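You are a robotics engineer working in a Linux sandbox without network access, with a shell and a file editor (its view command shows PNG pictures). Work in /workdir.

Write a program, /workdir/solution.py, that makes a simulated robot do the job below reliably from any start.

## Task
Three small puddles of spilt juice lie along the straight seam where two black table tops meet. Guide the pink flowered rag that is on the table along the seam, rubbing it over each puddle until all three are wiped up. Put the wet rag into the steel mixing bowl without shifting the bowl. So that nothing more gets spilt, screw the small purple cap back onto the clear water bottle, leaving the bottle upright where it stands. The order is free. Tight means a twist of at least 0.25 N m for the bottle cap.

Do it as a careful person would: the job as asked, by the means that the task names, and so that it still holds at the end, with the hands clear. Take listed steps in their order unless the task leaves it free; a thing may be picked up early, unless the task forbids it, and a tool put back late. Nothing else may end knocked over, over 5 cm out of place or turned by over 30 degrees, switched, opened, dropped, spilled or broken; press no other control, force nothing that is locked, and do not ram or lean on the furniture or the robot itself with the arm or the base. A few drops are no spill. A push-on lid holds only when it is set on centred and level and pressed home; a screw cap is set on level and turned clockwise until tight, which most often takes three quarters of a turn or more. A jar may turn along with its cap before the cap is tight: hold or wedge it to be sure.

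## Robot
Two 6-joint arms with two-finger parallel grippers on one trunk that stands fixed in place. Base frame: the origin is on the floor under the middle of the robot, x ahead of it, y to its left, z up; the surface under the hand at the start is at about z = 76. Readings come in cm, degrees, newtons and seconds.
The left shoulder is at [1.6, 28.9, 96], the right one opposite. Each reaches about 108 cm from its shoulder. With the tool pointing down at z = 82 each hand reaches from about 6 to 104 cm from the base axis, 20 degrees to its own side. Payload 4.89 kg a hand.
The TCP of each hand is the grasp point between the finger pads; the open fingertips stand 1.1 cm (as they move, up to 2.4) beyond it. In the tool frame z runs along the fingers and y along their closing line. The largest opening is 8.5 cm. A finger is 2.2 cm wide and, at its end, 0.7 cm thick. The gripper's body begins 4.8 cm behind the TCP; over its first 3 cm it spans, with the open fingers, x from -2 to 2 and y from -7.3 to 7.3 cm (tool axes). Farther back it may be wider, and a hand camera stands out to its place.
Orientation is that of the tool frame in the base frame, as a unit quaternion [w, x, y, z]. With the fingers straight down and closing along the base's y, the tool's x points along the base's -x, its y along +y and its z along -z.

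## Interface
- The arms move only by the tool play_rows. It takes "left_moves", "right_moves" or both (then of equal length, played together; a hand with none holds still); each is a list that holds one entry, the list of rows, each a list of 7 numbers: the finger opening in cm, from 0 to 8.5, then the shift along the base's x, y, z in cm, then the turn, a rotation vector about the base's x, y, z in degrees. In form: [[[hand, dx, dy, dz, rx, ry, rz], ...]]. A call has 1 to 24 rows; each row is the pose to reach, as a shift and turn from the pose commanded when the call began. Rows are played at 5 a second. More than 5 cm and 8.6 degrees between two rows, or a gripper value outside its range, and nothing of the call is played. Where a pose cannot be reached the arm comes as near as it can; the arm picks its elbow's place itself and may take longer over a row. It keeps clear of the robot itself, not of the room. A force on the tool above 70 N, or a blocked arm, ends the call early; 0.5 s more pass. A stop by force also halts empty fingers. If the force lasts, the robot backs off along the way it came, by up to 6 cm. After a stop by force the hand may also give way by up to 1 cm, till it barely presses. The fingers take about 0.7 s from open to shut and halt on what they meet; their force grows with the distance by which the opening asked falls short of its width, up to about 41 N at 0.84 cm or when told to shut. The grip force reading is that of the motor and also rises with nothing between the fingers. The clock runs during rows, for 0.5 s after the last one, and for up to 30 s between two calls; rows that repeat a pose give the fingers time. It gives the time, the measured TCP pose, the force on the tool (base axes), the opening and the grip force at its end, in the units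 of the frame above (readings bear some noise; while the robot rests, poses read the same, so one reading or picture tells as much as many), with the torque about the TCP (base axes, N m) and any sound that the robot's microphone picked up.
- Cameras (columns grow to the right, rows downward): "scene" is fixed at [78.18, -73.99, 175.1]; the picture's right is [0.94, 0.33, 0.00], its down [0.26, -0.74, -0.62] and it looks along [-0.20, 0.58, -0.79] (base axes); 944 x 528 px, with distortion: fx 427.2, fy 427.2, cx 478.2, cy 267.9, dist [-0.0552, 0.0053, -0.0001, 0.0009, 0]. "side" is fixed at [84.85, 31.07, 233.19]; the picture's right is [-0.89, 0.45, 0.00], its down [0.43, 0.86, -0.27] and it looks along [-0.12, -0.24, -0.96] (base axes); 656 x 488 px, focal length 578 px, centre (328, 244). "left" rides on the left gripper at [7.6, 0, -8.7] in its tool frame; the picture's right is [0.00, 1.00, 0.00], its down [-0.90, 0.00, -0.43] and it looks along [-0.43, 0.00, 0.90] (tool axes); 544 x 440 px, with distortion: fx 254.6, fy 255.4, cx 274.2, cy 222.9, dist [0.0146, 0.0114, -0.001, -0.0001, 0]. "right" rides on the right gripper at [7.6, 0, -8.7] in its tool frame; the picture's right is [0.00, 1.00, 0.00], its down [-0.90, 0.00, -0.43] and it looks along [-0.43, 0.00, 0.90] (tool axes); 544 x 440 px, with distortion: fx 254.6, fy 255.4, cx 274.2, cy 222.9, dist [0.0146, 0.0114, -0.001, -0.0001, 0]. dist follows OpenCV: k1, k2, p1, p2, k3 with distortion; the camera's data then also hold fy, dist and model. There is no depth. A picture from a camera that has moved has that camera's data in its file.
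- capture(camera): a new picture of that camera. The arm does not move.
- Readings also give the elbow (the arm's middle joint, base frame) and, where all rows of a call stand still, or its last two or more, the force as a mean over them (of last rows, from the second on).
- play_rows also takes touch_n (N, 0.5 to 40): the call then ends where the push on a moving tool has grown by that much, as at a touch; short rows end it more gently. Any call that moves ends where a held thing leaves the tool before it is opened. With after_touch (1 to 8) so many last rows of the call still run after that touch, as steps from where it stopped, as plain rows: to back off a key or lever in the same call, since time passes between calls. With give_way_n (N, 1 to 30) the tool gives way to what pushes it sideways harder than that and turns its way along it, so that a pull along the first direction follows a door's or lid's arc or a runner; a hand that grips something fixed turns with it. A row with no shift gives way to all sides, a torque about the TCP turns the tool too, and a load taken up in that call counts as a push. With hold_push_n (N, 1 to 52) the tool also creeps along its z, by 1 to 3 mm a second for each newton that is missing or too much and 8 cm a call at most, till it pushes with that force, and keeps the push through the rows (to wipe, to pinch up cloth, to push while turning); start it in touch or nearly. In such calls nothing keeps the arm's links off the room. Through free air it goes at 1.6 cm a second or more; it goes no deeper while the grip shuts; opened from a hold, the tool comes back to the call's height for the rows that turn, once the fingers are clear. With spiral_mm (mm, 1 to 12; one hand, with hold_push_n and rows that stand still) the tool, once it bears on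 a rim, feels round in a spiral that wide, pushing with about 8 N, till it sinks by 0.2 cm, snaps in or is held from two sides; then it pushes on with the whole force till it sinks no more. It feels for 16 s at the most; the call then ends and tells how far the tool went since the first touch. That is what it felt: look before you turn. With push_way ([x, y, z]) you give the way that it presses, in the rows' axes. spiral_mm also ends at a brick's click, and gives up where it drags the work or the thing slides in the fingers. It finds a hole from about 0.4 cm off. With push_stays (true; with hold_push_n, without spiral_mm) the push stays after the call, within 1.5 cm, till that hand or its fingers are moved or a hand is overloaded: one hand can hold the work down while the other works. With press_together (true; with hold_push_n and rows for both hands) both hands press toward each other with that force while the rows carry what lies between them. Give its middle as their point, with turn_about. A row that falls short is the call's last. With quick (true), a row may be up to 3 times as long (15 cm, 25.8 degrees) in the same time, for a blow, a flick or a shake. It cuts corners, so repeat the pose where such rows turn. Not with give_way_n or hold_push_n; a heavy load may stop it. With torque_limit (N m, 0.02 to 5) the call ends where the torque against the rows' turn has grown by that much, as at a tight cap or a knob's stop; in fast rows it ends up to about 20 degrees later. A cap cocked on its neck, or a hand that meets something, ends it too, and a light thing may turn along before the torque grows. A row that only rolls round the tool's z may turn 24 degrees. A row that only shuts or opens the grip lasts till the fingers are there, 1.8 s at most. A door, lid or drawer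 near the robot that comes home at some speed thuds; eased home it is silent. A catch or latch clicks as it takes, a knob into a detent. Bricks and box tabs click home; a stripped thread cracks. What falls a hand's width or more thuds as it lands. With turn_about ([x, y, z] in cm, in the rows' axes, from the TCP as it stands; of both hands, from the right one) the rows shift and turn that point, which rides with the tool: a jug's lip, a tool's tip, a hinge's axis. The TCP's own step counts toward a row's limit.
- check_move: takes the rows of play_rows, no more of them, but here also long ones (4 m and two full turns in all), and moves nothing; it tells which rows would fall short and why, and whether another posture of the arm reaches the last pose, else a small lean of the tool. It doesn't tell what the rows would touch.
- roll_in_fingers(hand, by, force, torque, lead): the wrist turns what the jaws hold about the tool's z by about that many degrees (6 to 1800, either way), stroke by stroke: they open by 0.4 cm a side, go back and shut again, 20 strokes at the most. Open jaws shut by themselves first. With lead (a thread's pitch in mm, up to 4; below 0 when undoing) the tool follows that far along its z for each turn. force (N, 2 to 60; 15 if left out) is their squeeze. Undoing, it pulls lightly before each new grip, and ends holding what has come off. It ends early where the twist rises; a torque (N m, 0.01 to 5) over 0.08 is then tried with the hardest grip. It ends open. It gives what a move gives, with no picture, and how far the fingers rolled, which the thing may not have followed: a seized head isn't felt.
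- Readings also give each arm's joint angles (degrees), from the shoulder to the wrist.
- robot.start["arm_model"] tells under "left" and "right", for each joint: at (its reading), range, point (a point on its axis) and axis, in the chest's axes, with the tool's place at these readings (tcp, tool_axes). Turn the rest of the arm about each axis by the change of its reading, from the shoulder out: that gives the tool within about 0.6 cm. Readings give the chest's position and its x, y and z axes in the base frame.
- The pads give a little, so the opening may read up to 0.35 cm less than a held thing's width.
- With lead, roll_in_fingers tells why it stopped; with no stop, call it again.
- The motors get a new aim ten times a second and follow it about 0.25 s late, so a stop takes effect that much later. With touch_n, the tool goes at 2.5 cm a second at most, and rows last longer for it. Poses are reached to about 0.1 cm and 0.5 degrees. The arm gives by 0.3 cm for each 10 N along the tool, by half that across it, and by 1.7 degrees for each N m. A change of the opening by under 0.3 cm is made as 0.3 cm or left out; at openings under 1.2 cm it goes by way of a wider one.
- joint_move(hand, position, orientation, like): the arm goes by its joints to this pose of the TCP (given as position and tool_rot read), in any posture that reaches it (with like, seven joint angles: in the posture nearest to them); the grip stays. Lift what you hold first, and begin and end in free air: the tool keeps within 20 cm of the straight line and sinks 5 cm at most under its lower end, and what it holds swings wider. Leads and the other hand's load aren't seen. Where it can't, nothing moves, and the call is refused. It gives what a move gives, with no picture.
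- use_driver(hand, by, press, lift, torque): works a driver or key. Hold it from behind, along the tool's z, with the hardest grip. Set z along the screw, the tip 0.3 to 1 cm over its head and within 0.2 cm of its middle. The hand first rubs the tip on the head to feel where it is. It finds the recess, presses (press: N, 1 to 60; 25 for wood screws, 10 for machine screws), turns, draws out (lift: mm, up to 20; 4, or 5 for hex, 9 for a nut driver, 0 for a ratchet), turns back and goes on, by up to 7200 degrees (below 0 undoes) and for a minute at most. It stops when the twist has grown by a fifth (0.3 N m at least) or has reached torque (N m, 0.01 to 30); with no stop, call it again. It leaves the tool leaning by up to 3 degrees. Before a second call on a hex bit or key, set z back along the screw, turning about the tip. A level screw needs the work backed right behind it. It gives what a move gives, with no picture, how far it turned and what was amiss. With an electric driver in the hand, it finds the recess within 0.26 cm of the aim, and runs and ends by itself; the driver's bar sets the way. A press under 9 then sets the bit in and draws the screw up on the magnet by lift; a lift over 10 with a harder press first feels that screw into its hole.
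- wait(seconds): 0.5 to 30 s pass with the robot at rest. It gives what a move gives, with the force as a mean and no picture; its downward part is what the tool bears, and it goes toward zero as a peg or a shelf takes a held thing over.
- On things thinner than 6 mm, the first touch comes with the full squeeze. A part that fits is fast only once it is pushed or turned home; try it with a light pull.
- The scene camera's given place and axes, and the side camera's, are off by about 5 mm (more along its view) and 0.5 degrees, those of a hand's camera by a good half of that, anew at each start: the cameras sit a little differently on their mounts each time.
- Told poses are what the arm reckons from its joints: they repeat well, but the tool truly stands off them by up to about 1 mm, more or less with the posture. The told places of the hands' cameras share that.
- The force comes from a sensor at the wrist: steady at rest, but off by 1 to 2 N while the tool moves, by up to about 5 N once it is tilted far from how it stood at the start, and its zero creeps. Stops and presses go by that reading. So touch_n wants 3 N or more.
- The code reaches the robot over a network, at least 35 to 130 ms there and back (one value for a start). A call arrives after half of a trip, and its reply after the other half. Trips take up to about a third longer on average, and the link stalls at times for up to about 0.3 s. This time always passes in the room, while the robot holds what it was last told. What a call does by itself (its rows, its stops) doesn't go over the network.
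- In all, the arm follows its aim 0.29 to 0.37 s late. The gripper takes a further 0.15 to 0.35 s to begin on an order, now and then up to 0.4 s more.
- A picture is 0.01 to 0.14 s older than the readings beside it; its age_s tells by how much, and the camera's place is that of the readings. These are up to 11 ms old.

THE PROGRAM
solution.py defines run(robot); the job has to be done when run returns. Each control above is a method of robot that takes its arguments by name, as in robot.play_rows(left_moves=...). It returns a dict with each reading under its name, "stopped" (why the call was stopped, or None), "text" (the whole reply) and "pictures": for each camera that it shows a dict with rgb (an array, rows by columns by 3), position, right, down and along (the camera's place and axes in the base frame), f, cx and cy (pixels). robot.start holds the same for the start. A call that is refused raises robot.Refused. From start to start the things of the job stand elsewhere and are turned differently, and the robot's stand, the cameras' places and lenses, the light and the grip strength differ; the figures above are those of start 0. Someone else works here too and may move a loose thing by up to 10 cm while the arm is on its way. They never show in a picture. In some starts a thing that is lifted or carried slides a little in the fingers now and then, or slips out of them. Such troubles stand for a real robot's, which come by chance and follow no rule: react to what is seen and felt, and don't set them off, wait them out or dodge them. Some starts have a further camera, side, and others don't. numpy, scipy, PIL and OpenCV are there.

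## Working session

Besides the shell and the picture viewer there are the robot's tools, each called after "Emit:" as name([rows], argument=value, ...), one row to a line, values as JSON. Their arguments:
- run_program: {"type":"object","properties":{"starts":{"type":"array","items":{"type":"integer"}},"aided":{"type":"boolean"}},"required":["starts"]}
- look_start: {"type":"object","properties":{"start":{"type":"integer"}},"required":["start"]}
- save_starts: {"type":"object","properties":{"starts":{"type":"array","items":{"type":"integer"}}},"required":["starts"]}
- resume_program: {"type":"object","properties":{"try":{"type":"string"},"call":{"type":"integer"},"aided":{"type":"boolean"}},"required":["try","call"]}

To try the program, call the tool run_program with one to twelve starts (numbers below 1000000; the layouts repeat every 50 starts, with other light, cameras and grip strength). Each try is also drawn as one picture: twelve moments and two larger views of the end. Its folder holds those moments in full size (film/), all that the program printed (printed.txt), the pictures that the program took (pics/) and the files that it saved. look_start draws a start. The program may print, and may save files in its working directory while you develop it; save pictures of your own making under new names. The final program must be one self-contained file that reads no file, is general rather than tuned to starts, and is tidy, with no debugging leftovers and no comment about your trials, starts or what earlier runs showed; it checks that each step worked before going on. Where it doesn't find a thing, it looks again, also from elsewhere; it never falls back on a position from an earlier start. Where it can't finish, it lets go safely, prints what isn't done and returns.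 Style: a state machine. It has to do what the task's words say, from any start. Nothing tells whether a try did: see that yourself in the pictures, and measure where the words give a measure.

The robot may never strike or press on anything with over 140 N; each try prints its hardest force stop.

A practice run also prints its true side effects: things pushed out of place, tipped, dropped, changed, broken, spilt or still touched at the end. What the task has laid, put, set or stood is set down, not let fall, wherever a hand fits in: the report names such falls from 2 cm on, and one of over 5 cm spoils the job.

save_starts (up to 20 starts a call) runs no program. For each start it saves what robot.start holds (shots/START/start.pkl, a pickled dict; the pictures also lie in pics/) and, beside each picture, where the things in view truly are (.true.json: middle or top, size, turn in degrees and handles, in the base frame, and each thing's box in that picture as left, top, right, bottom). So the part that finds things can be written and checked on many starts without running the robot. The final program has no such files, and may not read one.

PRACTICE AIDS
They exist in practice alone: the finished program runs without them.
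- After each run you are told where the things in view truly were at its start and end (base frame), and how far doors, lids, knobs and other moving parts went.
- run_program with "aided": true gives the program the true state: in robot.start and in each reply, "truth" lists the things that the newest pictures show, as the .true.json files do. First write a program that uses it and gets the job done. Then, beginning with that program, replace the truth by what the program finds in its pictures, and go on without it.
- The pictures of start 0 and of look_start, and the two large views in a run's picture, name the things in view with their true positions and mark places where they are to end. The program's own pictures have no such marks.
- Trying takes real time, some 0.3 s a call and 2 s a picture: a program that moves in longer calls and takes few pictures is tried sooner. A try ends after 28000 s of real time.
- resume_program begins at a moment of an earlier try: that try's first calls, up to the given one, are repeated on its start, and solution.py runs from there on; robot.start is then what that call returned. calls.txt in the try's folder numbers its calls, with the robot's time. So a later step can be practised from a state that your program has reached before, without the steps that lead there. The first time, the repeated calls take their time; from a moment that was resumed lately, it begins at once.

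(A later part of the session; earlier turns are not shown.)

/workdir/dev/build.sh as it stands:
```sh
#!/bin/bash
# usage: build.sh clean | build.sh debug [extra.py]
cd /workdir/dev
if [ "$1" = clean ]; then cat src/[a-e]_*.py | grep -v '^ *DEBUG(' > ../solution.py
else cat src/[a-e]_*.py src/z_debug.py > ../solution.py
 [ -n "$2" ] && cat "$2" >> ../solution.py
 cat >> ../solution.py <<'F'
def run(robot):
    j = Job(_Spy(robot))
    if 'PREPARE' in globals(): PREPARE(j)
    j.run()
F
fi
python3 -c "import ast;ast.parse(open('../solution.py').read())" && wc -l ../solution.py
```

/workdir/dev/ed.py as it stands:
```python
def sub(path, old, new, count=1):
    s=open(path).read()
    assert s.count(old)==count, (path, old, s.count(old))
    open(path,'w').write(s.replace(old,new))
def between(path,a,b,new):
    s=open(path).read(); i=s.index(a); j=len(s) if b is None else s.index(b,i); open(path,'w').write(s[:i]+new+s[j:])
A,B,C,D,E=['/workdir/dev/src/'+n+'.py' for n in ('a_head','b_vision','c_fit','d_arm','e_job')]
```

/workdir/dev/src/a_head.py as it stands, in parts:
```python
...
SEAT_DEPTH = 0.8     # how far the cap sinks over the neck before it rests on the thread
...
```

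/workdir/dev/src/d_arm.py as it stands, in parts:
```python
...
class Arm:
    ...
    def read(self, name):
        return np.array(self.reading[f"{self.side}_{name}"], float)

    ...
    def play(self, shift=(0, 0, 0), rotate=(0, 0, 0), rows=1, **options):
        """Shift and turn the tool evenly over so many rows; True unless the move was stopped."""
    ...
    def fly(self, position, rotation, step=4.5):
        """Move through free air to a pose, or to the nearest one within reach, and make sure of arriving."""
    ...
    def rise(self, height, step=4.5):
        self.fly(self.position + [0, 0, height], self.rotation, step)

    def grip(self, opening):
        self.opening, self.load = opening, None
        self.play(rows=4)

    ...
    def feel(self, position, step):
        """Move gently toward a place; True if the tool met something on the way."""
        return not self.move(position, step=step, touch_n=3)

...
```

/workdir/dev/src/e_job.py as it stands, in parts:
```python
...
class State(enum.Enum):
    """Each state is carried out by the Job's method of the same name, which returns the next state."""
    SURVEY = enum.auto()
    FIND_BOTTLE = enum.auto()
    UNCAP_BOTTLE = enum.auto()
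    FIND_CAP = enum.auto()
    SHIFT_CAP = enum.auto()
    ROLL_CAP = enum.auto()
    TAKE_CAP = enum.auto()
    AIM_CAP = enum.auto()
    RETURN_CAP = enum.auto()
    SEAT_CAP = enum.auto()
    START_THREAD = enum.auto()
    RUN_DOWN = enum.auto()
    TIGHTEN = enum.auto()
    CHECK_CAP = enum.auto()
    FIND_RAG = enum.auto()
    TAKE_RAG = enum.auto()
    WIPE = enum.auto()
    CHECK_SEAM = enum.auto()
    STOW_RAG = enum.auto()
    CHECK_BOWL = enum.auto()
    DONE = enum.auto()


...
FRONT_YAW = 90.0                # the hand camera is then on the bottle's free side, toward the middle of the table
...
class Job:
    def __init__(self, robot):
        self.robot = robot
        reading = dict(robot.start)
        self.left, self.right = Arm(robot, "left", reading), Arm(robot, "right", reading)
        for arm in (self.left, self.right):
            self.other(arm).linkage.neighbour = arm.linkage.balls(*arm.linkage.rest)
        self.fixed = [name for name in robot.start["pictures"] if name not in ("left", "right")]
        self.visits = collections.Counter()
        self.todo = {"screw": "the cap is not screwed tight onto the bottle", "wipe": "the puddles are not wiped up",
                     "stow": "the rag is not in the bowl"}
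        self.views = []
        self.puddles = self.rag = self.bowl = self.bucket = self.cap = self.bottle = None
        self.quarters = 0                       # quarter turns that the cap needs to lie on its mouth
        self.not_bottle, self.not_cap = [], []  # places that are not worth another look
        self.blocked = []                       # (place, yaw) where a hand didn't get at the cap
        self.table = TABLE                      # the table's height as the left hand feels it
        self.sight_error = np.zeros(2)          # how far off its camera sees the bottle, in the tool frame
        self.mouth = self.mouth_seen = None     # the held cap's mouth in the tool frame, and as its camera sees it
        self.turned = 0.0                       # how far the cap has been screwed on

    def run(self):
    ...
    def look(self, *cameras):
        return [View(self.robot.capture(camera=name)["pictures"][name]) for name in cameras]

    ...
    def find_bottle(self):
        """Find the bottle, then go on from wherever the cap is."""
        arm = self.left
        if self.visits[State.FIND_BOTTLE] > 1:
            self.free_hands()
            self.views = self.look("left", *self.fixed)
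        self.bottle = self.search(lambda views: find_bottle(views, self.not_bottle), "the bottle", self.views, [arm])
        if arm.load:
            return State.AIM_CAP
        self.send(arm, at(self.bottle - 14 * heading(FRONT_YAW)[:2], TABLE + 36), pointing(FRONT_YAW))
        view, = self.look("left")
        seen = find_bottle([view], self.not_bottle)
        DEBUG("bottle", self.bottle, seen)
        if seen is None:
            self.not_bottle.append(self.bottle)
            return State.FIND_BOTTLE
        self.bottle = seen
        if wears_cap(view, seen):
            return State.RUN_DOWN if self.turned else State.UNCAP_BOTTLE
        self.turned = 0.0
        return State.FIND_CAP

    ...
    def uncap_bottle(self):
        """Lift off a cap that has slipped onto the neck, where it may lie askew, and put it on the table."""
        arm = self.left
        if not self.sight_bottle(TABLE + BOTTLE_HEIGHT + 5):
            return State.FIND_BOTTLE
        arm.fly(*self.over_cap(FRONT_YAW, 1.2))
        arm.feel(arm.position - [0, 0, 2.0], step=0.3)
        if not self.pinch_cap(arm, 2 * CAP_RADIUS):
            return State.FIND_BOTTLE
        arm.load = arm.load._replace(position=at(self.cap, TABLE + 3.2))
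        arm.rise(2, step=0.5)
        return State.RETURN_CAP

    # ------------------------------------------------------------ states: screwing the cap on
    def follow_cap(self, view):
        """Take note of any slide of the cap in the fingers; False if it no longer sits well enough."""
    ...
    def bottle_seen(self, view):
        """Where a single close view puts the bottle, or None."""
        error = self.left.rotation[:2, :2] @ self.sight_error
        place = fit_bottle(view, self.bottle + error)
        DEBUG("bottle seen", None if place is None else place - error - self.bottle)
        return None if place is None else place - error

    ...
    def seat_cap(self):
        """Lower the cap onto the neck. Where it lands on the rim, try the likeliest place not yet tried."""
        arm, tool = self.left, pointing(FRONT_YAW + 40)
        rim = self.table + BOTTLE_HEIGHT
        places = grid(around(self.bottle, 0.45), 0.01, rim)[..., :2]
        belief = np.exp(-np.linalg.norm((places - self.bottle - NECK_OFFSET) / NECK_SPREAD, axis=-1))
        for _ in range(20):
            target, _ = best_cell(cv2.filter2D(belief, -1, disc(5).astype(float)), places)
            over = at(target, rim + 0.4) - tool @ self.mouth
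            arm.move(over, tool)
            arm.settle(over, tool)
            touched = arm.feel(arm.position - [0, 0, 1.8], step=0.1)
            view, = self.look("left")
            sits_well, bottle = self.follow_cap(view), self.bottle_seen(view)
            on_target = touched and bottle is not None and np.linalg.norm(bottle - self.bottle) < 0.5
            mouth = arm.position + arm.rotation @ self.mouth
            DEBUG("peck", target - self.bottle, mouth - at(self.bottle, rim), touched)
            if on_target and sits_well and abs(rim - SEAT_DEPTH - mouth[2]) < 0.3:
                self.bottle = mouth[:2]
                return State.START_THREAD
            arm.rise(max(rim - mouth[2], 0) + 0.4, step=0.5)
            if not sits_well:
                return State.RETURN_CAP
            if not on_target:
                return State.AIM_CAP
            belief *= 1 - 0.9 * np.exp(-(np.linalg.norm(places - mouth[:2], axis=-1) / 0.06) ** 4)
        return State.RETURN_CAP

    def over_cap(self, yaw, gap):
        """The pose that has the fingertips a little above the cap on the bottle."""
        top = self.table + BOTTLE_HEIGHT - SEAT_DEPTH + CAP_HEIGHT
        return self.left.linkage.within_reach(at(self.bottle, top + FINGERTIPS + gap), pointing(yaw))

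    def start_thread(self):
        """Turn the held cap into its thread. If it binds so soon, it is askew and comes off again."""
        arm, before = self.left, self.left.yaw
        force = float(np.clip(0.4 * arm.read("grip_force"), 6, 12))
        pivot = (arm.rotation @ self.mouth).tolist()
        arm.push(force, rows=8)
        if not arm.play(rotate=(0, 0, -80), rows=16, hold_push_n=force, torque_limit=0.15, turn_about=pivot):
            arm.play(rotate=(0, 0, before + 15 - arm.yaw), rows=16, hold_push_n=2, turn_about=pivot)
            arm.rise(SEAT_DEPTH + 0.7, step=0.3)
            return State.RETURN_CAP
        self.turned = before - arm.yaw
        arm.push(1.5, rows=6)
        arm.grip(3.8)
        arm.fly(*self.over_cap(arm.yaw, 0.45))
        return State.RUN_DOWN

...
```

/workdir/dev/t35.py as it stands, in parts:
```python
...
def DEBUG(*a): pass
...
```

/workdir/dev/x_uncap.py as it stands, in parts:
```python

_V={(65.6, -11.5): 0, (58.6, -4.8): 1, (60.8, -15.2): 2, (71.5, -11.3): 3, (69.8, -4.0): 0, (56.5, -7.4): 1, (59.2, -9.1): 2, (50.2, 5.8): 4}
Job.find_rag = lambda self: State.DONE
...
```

```bash
cd /workdir/dev; grep -h '^peck' ../runs/02[0-9]_*/log.txt ../runs/03*/log.txt | sed -E 's/.*\] \[ *[-0-9.]+ +[-0-9.]+ +([-0-9.]+) *\].*/\1/' | sort -n | tr '\n' ' '; python3 - <<'P'
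from ed import *
sub(E,'''    START_THREAD = enum.auto()
''','''    LIFT_CAP = enum.auto()
    START_THREAD = enum.auto()
''')
sub(E,'''        self.turned = 0.0                       # how far the cap has been screwed on
''','''        self.turned = None                      # how far the cap has been screwed on, once it is on its thread
''')
sub(E,'''            return State.RUN_DOWN if self.turned else State.UNCAP_BOTTLE
        self.turned = 0.0
''','''            return State.UNCAP_BOTTLE if self.turned is None else State.RUN_DOWN
        self.turned = None
''')
sub(E,'''        """Lift off a cap that has slipped onto the neck, where it may lie askew, and put it on the table."""''','''        """Take hold of a cap that has slipped onto the neck, where it may lie askew."""''')
sub(E,'''        arm.rise(2, step=0.5)
        return State.RETURN_CAP
''','''        self.mouth = None
        return State.LIFT_CAP
''')
between(E,'''            if on_target and sits_well and abs(rim''','''    def over_cap''','''            if good_try and abs(rim - SEAT_DEPTH - mouth[2]) < 0.3:
                self.cap_caught(mouth[:2])
                return State.START_THREAD
            if not good_try or mouth[2] < rim - 0.4:
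                break
            arm.rise(max(rim - mouth[2], 0) + 0.4, step=0.5)
            belief *= 1 - 0.9 * np.exp(-(np.linalg.norm(places - mouth[:2], axis=-1) / 0.06) ** 4)
        return State.LIFT_CAP

    def cap_caught(self, place):
        """The cap is on its thread, so it must not be carried off any more: the bottle would come along."""
        self.bottle, self.turned, self.left.load = place, 0.0, None

    def lift_cap(self):
        """Lift the cap clear of the neck. If the bottle rises too, set it down again and leave the cap on it."""
        arm, lift = self.left, 2.2
        before = self.bottle_seen(*self.look("left"))
        before = self.bottle if before is None else before
        arm.rise(lift, step=0.5)
        view, = self.look("left")
        sits_well = self.mouth is not None and self.follow_cap(view)
        standing = self.bottle_seen(view)
        view.origin[2] -= lift
        hanging = self.bottle_seen(view)
        misses = [np.inf if place is None else np.linalg.norm(place - before) for place in (standing, hanging)]
        DEBUG("lifted", misses)
        if misses[1] > min(misses[0], 0.6):
            return State.AIM_CAP if sits_well else State.RETURN_CAP
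        self.cap_caught(hanging)
        arm.feel(arm.position - [0, 0, lift + 0.5], step=0.2)
        arm.grip(3.8)
        arm.fly(*self.over_cap(arm.yaw, 0.45))
        return State.RUN_DOWN

''')
sub(E,'''            on_target = touched and bottle is not None and np.linalg.norm(bottle - self.bottle) < 0.5
''','''            good_try = touched and sits_well and bottle is not None and np.linalg.norm(bottle - self.bottle) < 0.5
''')
sub(E,'''it is askew and comes off again."""''','''it is askew and is turned back for another go."""''')
sub(E,'''            arm.play(rotate=(0, 0, before + 15 - arm.yaw), rows=16, hold_push_n=2, turn_about=pivot)
            arm.rise(SEAT_DEPTH + 0.7, step=0.3)
            return State.RETURN_CAP
''','''            arm.play(rotate=(0, 0, FRONT_YAW + 70 - arm.yaw), rows=20, hold_push_n=2, turn_about=pivot)
            return State.START_THREAD
''')
P
python3 - <<'P'
s=open('x_uncap.py').read()
s=s.replace("(50.2, 5.8): 4","(50.2, 5.8): 4").replace("(71.5, -11.3): 3","(71.5, -11.3): 5")
s+='''
_follow=Job.follow_cap
def _follow2(self,view):
    r=_follow(self,view)
    if self.variant in(4,5) and not self.dropped and self.visits[State.SEAT_CAP]:
        self.dropped=True; DEBUG('FORCED bad seat'); return False
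    return r
Job.follow_cap=_follow2
_seat3=Job.seat_cap
def _seat4(self):
    if self.variant==5 and not self.dropped: self.bottle=self.bottle+[0.3,0]
    return _seat3(self)
Job.seat_cap=_seat4
'''
open('x_uncap.py','w').write(s); print(s[:200])
P
./build.sh debug x_uncap.py; awk 'length>120' src/[a-e]_*.py
```

```text
-0.903 -0.877 -0.87 -0.865 -0.851 -0.847 -0.827 -0.826 -0.815 -0.813 -0.804 -0.77 -0.76 -0.76 -0.757 -0.75 -0.75 -0.75 -0.749 -0.73 -0.71 -0.097 -0.087 -0.087 -0.08 -0.077 -0.077 -0.047 -0.047 -0.044 -0.034 -0.034 -0.025 -0.015 -0.01 0.011 0.02 0.021 0.023 0.025 0.033 0.041 
_V={(65.6, -11.5): 0, (58.6, -4.8): 1, (60.8, -15.2): 2, (71.5, -11.3): 5, (69.8, -4.0): 0, (56.5, -7.4): 1, (59.2, -9.1): 2, (50.2, 5.8): 4}
Job.find_rag = lambda self: State.DONE
def PREPARE(job):

1470 ../solution.py
```

Emit:
run_program(starts=[42,43,44,45,46,47,48,49], aided=true)

```text
start 42: the program ran to its end; ended at 171 s after 118 calls; force stops 0; side effects: none; picture: runs/037_start42/film.png
truly, at the start (base frame, cm): spare flowered rag middle [91.3, -42.1, 76.7], its own corners [[92.7, -27.9, 76.1], [85.5, -42.9, 76.2], [89.2, -55.9, 76.2], [94.5, -40.6, 78.5]], 41% lying open; steel mixing bowl middle [65.6, -11.5, 82.2], turned 6.0 degrees; water bottle middle [87.2, 41.1, 87.8], turned 38.0 degrees; bucket lid middle [55.6, 50.3, 103.8], turned 90.0 degrees; bottle cap middle [57.0, 22.0, 76.7], turned 90.0 degrees; red bucket middle [55.6, 50.3, 88.8], turned 90.0 degrees
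truly, at the end (base frame, cm): spare flowered rag middle [91.3, -42.1, 76.7], its own corners [[92.7, -27.9, 76.1], [85.5, -42.9, 76.2], [89.2, -55.9, 76.2], [94.5, -40.6, 78.5]], 41% lying open; steel mixing bowl middle [65.6, -11.5, 82.2], turned 6.0 degrees; water bottle middle [87.3, 41.0, 87.8], turned 40.0 degrees; bottle cap middle [87.3, 41.0, 99.2], turned -103.0 degrees; carton lid middle [86.9, 59.6, 103.3], turned to -0.0 degrees (shut 0.0, open 115.0); birthday candle pack middle [76.7, 20.8, 76.9], turned 90.0 degrees; decorating set carton middle [86.9, 59.8, 98.5], turned 90.0 degrees; glaze pail lid middle [94.2, 59.5, 93.6], turned 32.0 degrees; torn wrapper middle [82.1, 11.3, 76.0], its own corners [[84.1, 7.7, 76.0], [82.9, 15.4, 76.0], [80.1, 15.0, 76.1], [81.3, 7.3, 76.0]], 100% lying open; berry filling pail lid middle [75.3, 60.2, 93.6], turned 82.0 degrees; glaze pail middle [94.2, 59.5, 84.6], turned 32.0 degrees; tape dispenser middle [101.9, 4.9, 81.1], turned 124.0 degrees; bucket lid middle [55.6, 50.3, 103.8], turned 90.0 degrees; glaze pail handle middle [95.6, 65.0, 88.2], turned to -0.0 degrees (shut 0.0, open 236.0); berry filling pail middle [75.3, 60.2, 84.6], turned 82.0 degrees; front old tape scrap middle [107.1, 4.0, 78.8], turned -146.0 degrees
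truly, parts that move: carton lid turns from 0 (shut) to 115 (open) degrees: -0 at the start, -0 to -0 on the way, -0 at the end; glaze pail handle turns from 0 (shut) to 236 (open) degrees: -0 at the start, -0 to -0 on the way, -0 at the end
Something slipped out of the fingers at START_THREAD; looking for it.
After 262 degrees the cap withstands a twist of 0.33 N m.
Not done: the puddles are not wiped up; the rag is not in the bowl.

start 43: the program ran to its end; ended at 176 s after 119 calls; force stops 0; side effects: none; picture: runs/037_start43/film.png
truly, at the start (base frame, cm): spare flowered rag middle [96.3, -37.1, 76.7], its own corners [[97.7, -22.9, 76.1], [90.5, -37.9, 76.2], [94.2, -50.9, 76.2], [99.5, -35.6, 78.5]], 41% lying open; steel mixing bowl middle [58.6, -4.8, 82.2], turned -40.0 degrees; water bottle middle [92.2, 46.1, 87.8], turned 38.0 degrees; bucket lid middle [60.6, 55.3, 103.8], turned 90.0 degrees; bottle cap middle [62.0, 27.0, 76.7], turned 90.0 degrees
truly, at the end (base frame, cm): spare flowered rag middle [96.3, -37.1, 76.7], its own corners [[97.7, -22.9, 76.1], [90.5, -37.9, 76.2], [94.2, -50.9, 76.2], [99.5, -35.6, 78.5]], 41% lying open; steel mixing bowl middle [58.6, -4.8, 82.2], turned -40.0 degrees; water bottle middle [92.2, 46.1, 87.8], turned 95.0 degrees; bottle cap middle [92.2, 46.1, 99.2], turned -26.0 degrees; carton lid middle [91.9, 64.6, 103.3], turned to -0.0 degrees (shut 0.0, open 115.0); birthday candle pack middle [81.7, 25.8, 76.9], turned 90.0 degrees; decorating set carton middle [91.9, 64.8, 98.5], turned 90.0 degrees; torn wrapper middle [87.1, 16.3, 76.0], its own corners [[89.1, 12.7, 76.0], [87.9, 20.4, 76.0], [85.1, 20.0, 76.1], [86.3, 12.3, 76.0]], 100% lying open; berry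 filling pail lid middle [80.3, 65.2, 93.6], turned 82.0 degrees; rear old tape scrap middle [99.5, 9.4, 79.0], turned 34.0 degrees; glaze pail middle [99.2, 64.5, 84.6], turned 32.0 degrees; bucket lid middle [60.6, 55.3, 103.8], turned 90.0 degrees; tape dispenser middle [106.9, 9.9, 81.1], turned 124.0 degrees; berry filling pail middle [80.3, 65.2, 84.6], turned 82.0 degrees; red bucket middle [60.6, 55.3, 88.8], turned 90.0 degrees
truly, parts that move: carton lid turns from 0 (shut) to 115 (open) degrees: -0 at the start, -0 to -0 on the way, -0 at the end
After 232 degrees the cap withstands a twist of 0.33 N m.
Not done: the puddles are not wiped up; the rag is not in the bowl.

start 44: the program ran to its end; ended at 245 s after 168 calls; force stops 0; side effects: none; picture: runs/037_start44/film.png
truly, at the start (base frame, cm): spare flowered rag middle [86.3, -47.1, 76.7], its own corners [[87.7, -32.9, 76.1], [80.5, -47.9, 76.2], [84.2, -60.9, 76.2], [89.5, -45.6, 78.5]], 41% lying open; steel mixing bowl middle [60.8, -15.2, 82.2], turned -91.0 degrees; water bottle middle [82.2, 36.1, 87.8], turned 38.0 degrees; bucket lid middle [50.6, 45.3, 103.8], turned 90.0 degrees; bottle cap middle [52.0, 17.0, 76.7], turned 90.0 degrees
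truly, at the end (base frame, cm): spare flowered rag middle [86.3, -47.1, 76.7], its own corners [[87.7, -32.9, 76.1], [80.5, -47.9, 76.2], [84.2, -60.9, 76.2], [89.5, -45.6, 78.5]], 41% lying open; steel mixing bowl middle [60.8, -15.2, 82.2], turned -91.0 degrees; water bottle middle [82.3, 36.1, 87.8], turned 36.0 degrees; bottle cap middle [82.3, 36.1, 99.2], turned 13.0 degrees; carton lid middle [81.9, 54.6, 103.3], turned to -0.0 degrees (shut 0.0, open 115.0); birthday candle pack middle [71.7, 15.8, 76.9], turned 90.0 degrees; decorating set carton middle [81.9, 54.8, 98.5], turned 90.0 degrees; glaze pail lid middle [89.2, 54.5, 93.6], turned 32.0 degrees; torn wrapper middle [77.1, 6.3, 76.0], its own corners [[79.1, 2.7, 76.0], [77.9, 10.4, 76.0], [75.1, 10.0, 76.1], [76.3, 2.3, 76.0]], 100% lying open; berry filling pail lid middle [70.3, 55.2, 93.6], turned 82.0 degrees; glaze pail middle [89.2, 54.5, 84.6], turned 32.0 degrees; tape dispenser middle [96.9, -0.1, 81.1], turned 124.0 degrees; bucket lid middle [50.6, 45.3, 103.8], turned 90.0 degrees; glaze pail handle middle [90.6, 60.0, 88.2], turned to -0.0 degrees (shut 0.0, open 236.0); berry filling pail middle [70.3, 55.2, 84.6], turned 82.0 degrees; front old tape scrap middle [102.1, -1.0, 78.8], turned -146.0 degrees
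truly, parts that move: carton lid turns from 0 (shut) to 115 (open) degrees: -0 at the start, -0 to -0 on the way, -0 at the end; glaze pail handle turns from 0 (shut) to 236 (open) degrees: -0 at the start, -0 to -0 on the way, -0 at the end
Something slipped out of the fingers at SEAT_CAP; looking for it.
After 263 degrees the cap withstands a twist of 0.33 N m.
Not done: the puddles are not wiped up; the rag is not in the bowl.

start 45: the program ran to its end; ended at 190 s after 137 calls; force stops 0; side effects: none; picture: runs/037_start45/film.png
truly, at the start (base frame, cm): spare flowered rag middle [91.3, -42.1, 76.7], its own corners [[92.7, -27.9, 76.1], [85.5, -42.9, 76.2], [89.2, -55.9, 76.2], [94.5, -40.6, 78.5]], 41% lying open; steel mixing bowl middle [71.5, -11.3, 82.2], turned -109.0 degrees; water bottle middle [87.2, 41.1, 87.8], turned 38.0 degrees; bucket lid middle [55.6, 50.3, 103.8], turned 90.0 degrees
truly, at the end (base frame, cm): spare flowered rag middle [91.3, -42.1, 76.7], its own corners [[92.7, -27.9, 76.1], [85.5, -42.9, 76.2], [89.2, -55.9, 76.2], [94.5, -40.6, 78.5]], 41% lying open; steel mixing bowl middle [71.5, -11.3, 82.2], turned -109.0 degrees; water bottle middle [87.2, 40.9, 87.8], turned 39.0 degrees; bottle cap middle [87.2, 40.9, 99.2], turned -127.0 degrees; carton lid middle [86.9, 59.6, 103.3], turned to -0.0 degrees (shut 0.0, open 115.0); birthday candle pack middle [76.7, 20.8, 76.9], turned 90.0 degrees; decorating set carton middle [86.9, 59.8, 98.5], turned 90.0 degrees; torn wrapper middle [82.1, 11.3, 76.0], its own corners [[84.1, 7.7, 76.0], [82.9, 15.4, 76.0], [80.1, 15.0, 76.1], [81.3, 7.3, 76.0]], 100% lying open; berry filling pail lid middle [75.3, 60.2, 93.6], turned 82.0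 degrees; glaze pail middle [94.2, 59.5, 84.6], turned 32.0 degrees; bucket lid middle [55.6, 50.3, 103.8], turned 90.0 degrees; tape dispenser middle [101.9, 4.9, 81.1], turned 124.0 degrees; berry filling pail middle [75.3, 60.2, 84.6], turned 82.0 degrees; front old tape scrap middle [107.1, 4.0, 78.8], turned -146.0 degrees; red bucket middle [55.6, 50.3, 88.8], turned 90.0 degrees
truly, parts that move: carton lid turns from 0 (shut) to 115 (open) degrees: -0 at the start, -0 to -0 on the way, -0 at the end
After 260 degrees the cap withstands a twist of 0.33 N m.
Not done: the puddles are not wiped up; the rag is not in the bowl.

start 46: the program ran to its end; ended at 167 s after 109 calls; force stops 0; side effects: none; picture: runs/037_start46/film.png
truly, at the start (base frame, cm): spare flowered rag middle [91.3, -37.1, 76.7], its own corners [[92.7, -22.9, 76.1], [85.5, -37.9, 76.2], [89.2, -50.9, 76.2], [94.5, -35.6, 78.5]], 41% lying open; steel mixing bowl middle [69.8, -4.0, 82.2], turned 90.0 degrees; water bottle middle [87.2, 46.1, 87.8], turned 38.0 degrees; bucket lid middle [55.6, 55.3, 103.8], turned 90.0 degrees; bottle cap middle [57.0, 27.0, 76.7], turned 90.0 degrees
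truly, at the end (base frame, cm): spare flowered rag middle [91.3, -37.1, 76.7], its own corners [[92.7, -22.9, 76.1], [85.5, -37.9, 76.2], [89.2, -50.9, 76.2], [94.5, -35.6, 78.5]], 41% lying open; steel mixing bowl middle [69.8, -4.0, 82.2], turned 90.0 degrees; water bottle middle [87.3, 45.9, 87.8], turned 36.0 degrees; bottle cap middle [87.3, 45.9, 99.2], turned -106.0 degrees; carton lid middle [86.9, 64.6, 103.3], turned to -0.0 degrees (shut 0.0, open 115.0); birthday candle pack middle [76.7, 25.8, 76.9], turned 90.0 degrees; decorating set carton middle [86.9, 64.8, 98.5], turned 90.0 degrees; glaze pail lid middle [94.2, 64.5, 93.6], turned 32.0 degrees; torn wrapper middle [82.1, 16.3, 76.0], its own corners [[84.1, 12.7, 76.0], [82.9, 20.4, 76.0], [80.1, 20.0, 76.1], [81.3, 12.3, 76.0]], 100% lying open; berry filling pail lid middle [75.3, 65.2, 93.6], turned 82.0 degrees; tape dispenser middle [101.9, 9.9, 81.1], turned 124.0 degrees; glaze pail middle [94.2, 64.5, 84.6], turned 32.0 degrees; bucket lid middle [55.6, 55.3, 103.8], turned 90.0 degrees; berry filling pail middle [75.3, 65.2, 84.6], turned 82.0 degrees; glaze pail handle middle [95.6, 70.0, 88.2], turned to -0.0 degrees (shut 0.0, open 236.0); front old tape scrap middle [107.1, 9.0, 78.8], turned -146.0 degrees
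truly, parts that move: carton lid turns from 0 (shut) to 115 (open) degrees: -0 at the start, -0 to -0 on the way, -0 at the end; glaze pail handle turns from 0 (shut) to 236 (open) degrees: -0 at the start, -0 to -0 on the way, -0 at the end
Something slipped out of the fingers at START_THREAD; looking for it.
After 261 degrees the cap withstands a twist of 0.33 N m.
Not done: the puddles are not wiped up; the rag is not in the bowl.

start 47: the program ran to its end; ended at 184 s after 127 calls; force stops 0; side effects: none; picture: runs/037_start47/film.png
truly, at the start (base frame, cm): spare flowered rag middle [91.3, -37.1, 76.7], its own corners [[92.7, -22.9, 76.1], [85.5, -37.9, 76.2], [89.2, -50.9, 76.2], [94.5, -35.6, 78.5]], 41% lying open; steel mixing bowl middle [56.5, -7.4, 82.2], turned -166.0 degrees; water bottle middle [87.2, 46.1, 87.8], turned 38.0 degrees; bucket lid middle [55.6, 55.3, 103.8], turned 90.0 degrees; bottle cap middle [57.0, 27.0, 76.7], turned 90.0 degrees; red bucket middle [55.6, 55.3, 88.8], turned 90.0 degrees; birthday candle pack middle [76.7, 25.9, 76.9], turned 90.0 degrees
truly, at the end (base frame, cm): spare flowered rag middle [91.3, -37.1, 76.7], its own corners [[92.7, -22.9, 76.1], [85.5, -37.9, 76.2], [89.2, -50.9, 76.2], [94.5, -35.6, 78.5]], 41% lying open; steel mixing bowl middle [56.5, -7.4, 82.2], turned -166.0 degrees; water bottle middle [87.2, 46.2, 87.8], turned 95.0 degrees; bottle cap middle [87.2, 46.2, 99.2], turned -71.0 degrees; carton lid middle [86.9, 64.6, 103.3], turned to -0.0 degrees (shut 0.0, open 115.0); birthday candle pack middle [76.7, 25.9, 76.9], turned 90.0 degrees; decorating set carton middle [86.9, 64.8, 98.5], turned 90.0 degrees; glaze pail lid middle [94.2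, 64.5, 93.6], turned 32.0 degrees; torn wrapper middle [82.1, 16.3, 76.0], its own corners [[84.1, 12.7, 76.0], [82.9, 20.4, 76.0], [80.1, 20.0, 76.1], [81.3, 12.3, 76.0]], 100% lying open; berry filling pail lid middle [75.3, 65.2, 93.6], turned 82.0 degrees; glaze pail middle [94.2, 64.5, 84.6], turned 32.0 degrees; bucket lid middle [55.6, 55.3, 103.8], turned 90.0 degrees; tape dispenser middle [101.9, 10.0, 81.1], turned 124.0 degrees; berry filling pail middle [75.3, 65.2, 84.6], turned 82.0 degrees; red bucket middle [55.6, 55.3, 88.8], turned 90.0 degrees; front old tape scrap middle [107.1, 9.1, 78.8], turned -146.0 degrees
truly, parts that move: carton lid turns from 0 (shut) to 115 (open) degrees: -0 at the start, -0 to -0 on the way, -0 at the end
After 234 degrees the cap withstands a twist of 0.33 N m.
Not done: the puddles are not wiped up; the rag is not in the bowl.

start 48: the program ran to its end; ended at 276 s after 186 calls; force stops 0; side effects: none; picture: runs/037_start48/film.png
truly, at the start (base frame, cm): spare flowered rag middle [96.3, -42.1, 76.7], its own corners [[97.7, -27.9, 76.1], [90.5, -42.9, 76.2], [94.2, -55.9, 76.2], [99.5, -40.6, 78.5]], 41% lying open; steel mixing bowl middle [59.2, -9.1, 82.2], turned -32.0 degrees; water bottle middle [92.2, 41.1, 87.8], turned 38.0 degrees; bucket lid middle [60.6, 50.3, 103.8], turned 90.0 degrees; bottle cap middle [62.0, 22.0, 76.7], turned 90.0 degrees
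truly, at the end (base frame, cm): spare flowered rag middle [96.3, -42.1, 76.7], its own corners [[97.7, -27.9, 76.1], [90.5, -42.9, 76.2], [94.2, -55.9, 76.2], [99.5, -40.6, 78.5]], 41% lying open; steel mixing bowl middle [59.2, -9.1, 82.2], turned -32.0 degrees; water bottle middle [92.2, 41.0, 87.8], turned 38.0 degrees; bottle cap middle [92.2, 41.0, 99.2], turned 1.0 degrees; carton lid middle [91.9, 59.6, 103.3], turned to -0.0 degrees (shut 0.0, open 115.0); birthday candle pack middle [81.7, 20.8, 76.9], turned 90.0 degrees; decorating set carton middle [91.9, 59.8, 98.5], turned 90.0 degrees; glaze pail lid middle [99.2, 59.5, 93.6], turned 32.0 degrees; torn wrapper middle [87.1, 11.3, 76.0], its own corners [[89.1, 7.7, 76.0], [87.9, 15.4, 76.0], [85.1, 15.0, 76.1], [86.3, 7.3, 76.0]], 100% lying open; berry filling pail lid middle [80.3, 60.2, 93.6], turned 82.0 degrees; glaze pail middle [99.2, 59.5, 84.6], turned 32.0 degrees; bucket lid middle [60.6, 50.3, 103.8], turned 90.0 degrees; tape dispenser middle [106.9, 4.9, 81.1], turned 124.0 degrees; berry filling pail middle [80.3, 60.2, 84.6], turned 82.0 degrees; glaze pail handle middle [100.6, 65.0, 88.2], turned to -0.0 degrees (shut 0.0, open 236.0); red bucket middle [60.6, 50.3, 88.8], turned 90.0 degrees
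truly, parts that move: carton lid turns from 0 (shut) to 115 (open) degrees: -0 at the start, -0 to -0 on the way, -0 at the end; glaze pail handle turns from 0 (shut) to 236 (open) degrees: -0 at the start, -0 to -0 on the way, -0 at the end
Something slipped out of the fingers at SEAT_CAP; looking for it.
After 262 degrees the cap withstands a twist of 0.33 N m.
Not done: the puddles are not wiped up; the rag is not in the bowl.

start 49: the program ran to its end; ended at 219 s after 155 calls; force stops 0; side effects: none; picture: runs/037_start49/film.png
truly, at the start (base frame, cm): spare flowered rag middle [91.3, -37.1, 76.7], its own corners [[92.7, -22.9, 76.1], [85.5, -37.9, 76.2], [89.2, -50.9, 76.2], [94.5, -35.6, 78.5]], 41% lying open; steel mixing bowl middle [50.2, 5.8, 82.2], turned -77.0 degrees; water bottle middle [87.2, 46.1, 87.8], turned 38.0 degrees; bottle cap middle [57.0, 27.0, 76.7], turned 90.0 degrees; bucket lid middle [55.6, 55.3, 103.8], turned 90.0 degrees; birthday candle pack middle [76.7, 25.8, 76.9], turned 90.0 degrees
truly, at the end (base frame, cm): spare flowered rag middle [91.3, -37.1, 76.7], its own corners [[92.7, -22.9, 76.1], [85.5, -37.9, 76.2], [89.2, -50.9, 76.2], [94.5, -35.6, 78.5]], 41% lying open; steel mixing bowl middle [50.2, 5.8, 82.2], turned -77.0 degrees; water bottle middle [87.3, 46.0, 87.8], turned 40.0 degrees; bottle cap middle [87.3, 46.0, 99.2], turned -38.0 degrees; carton lid middle [86.9, 64.6, 103.3], turned to -0.0 degrees (shut 0.0, open 115.0); birthday candle pack middle [76.7, 25.8, 76.9], turned 90.0 degrees; decorating set carton middle [86.9, 64.8, 98.5], turned 90.0 degrees; torn wrapper middle [82.1, 16.3, 76.0], its own corners [[84.1, 12.7, 76.0], [82.9, 20.4, 76.0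], [80.1, 20.0, 76.1], [81.3, 12.3, 76.0]], 100% lying open; berry filling pail lid middle [75.3, 65.2, 93.6], turned 82.0 degrees; glaze pail middle [94.2, 64.5, 84.6], turned 32.0 degrees; bucket lid middle [55.6, 55.3, 103.8], turned 90.0 degrees; tape dispenser middle [101.9, 9.9, 81.1], turned 124.0 degrees; berry filling pail middle [75.3, 65.2, 84.6], turned 82.0 degrees; red bucket middle [55.6, 55.3, 88.8], turned 90.0 degrees
truly, parts that move: carton lid turns from 0 (shut) to 115 (open) degrees: -0 at the start, -0 to -0 on the way, -0 at the end
After 259 degrees the cap withstands a twist of 0.33 N m.
Not done: the puddles are not wiped up; the rag is not in the bowl.
```

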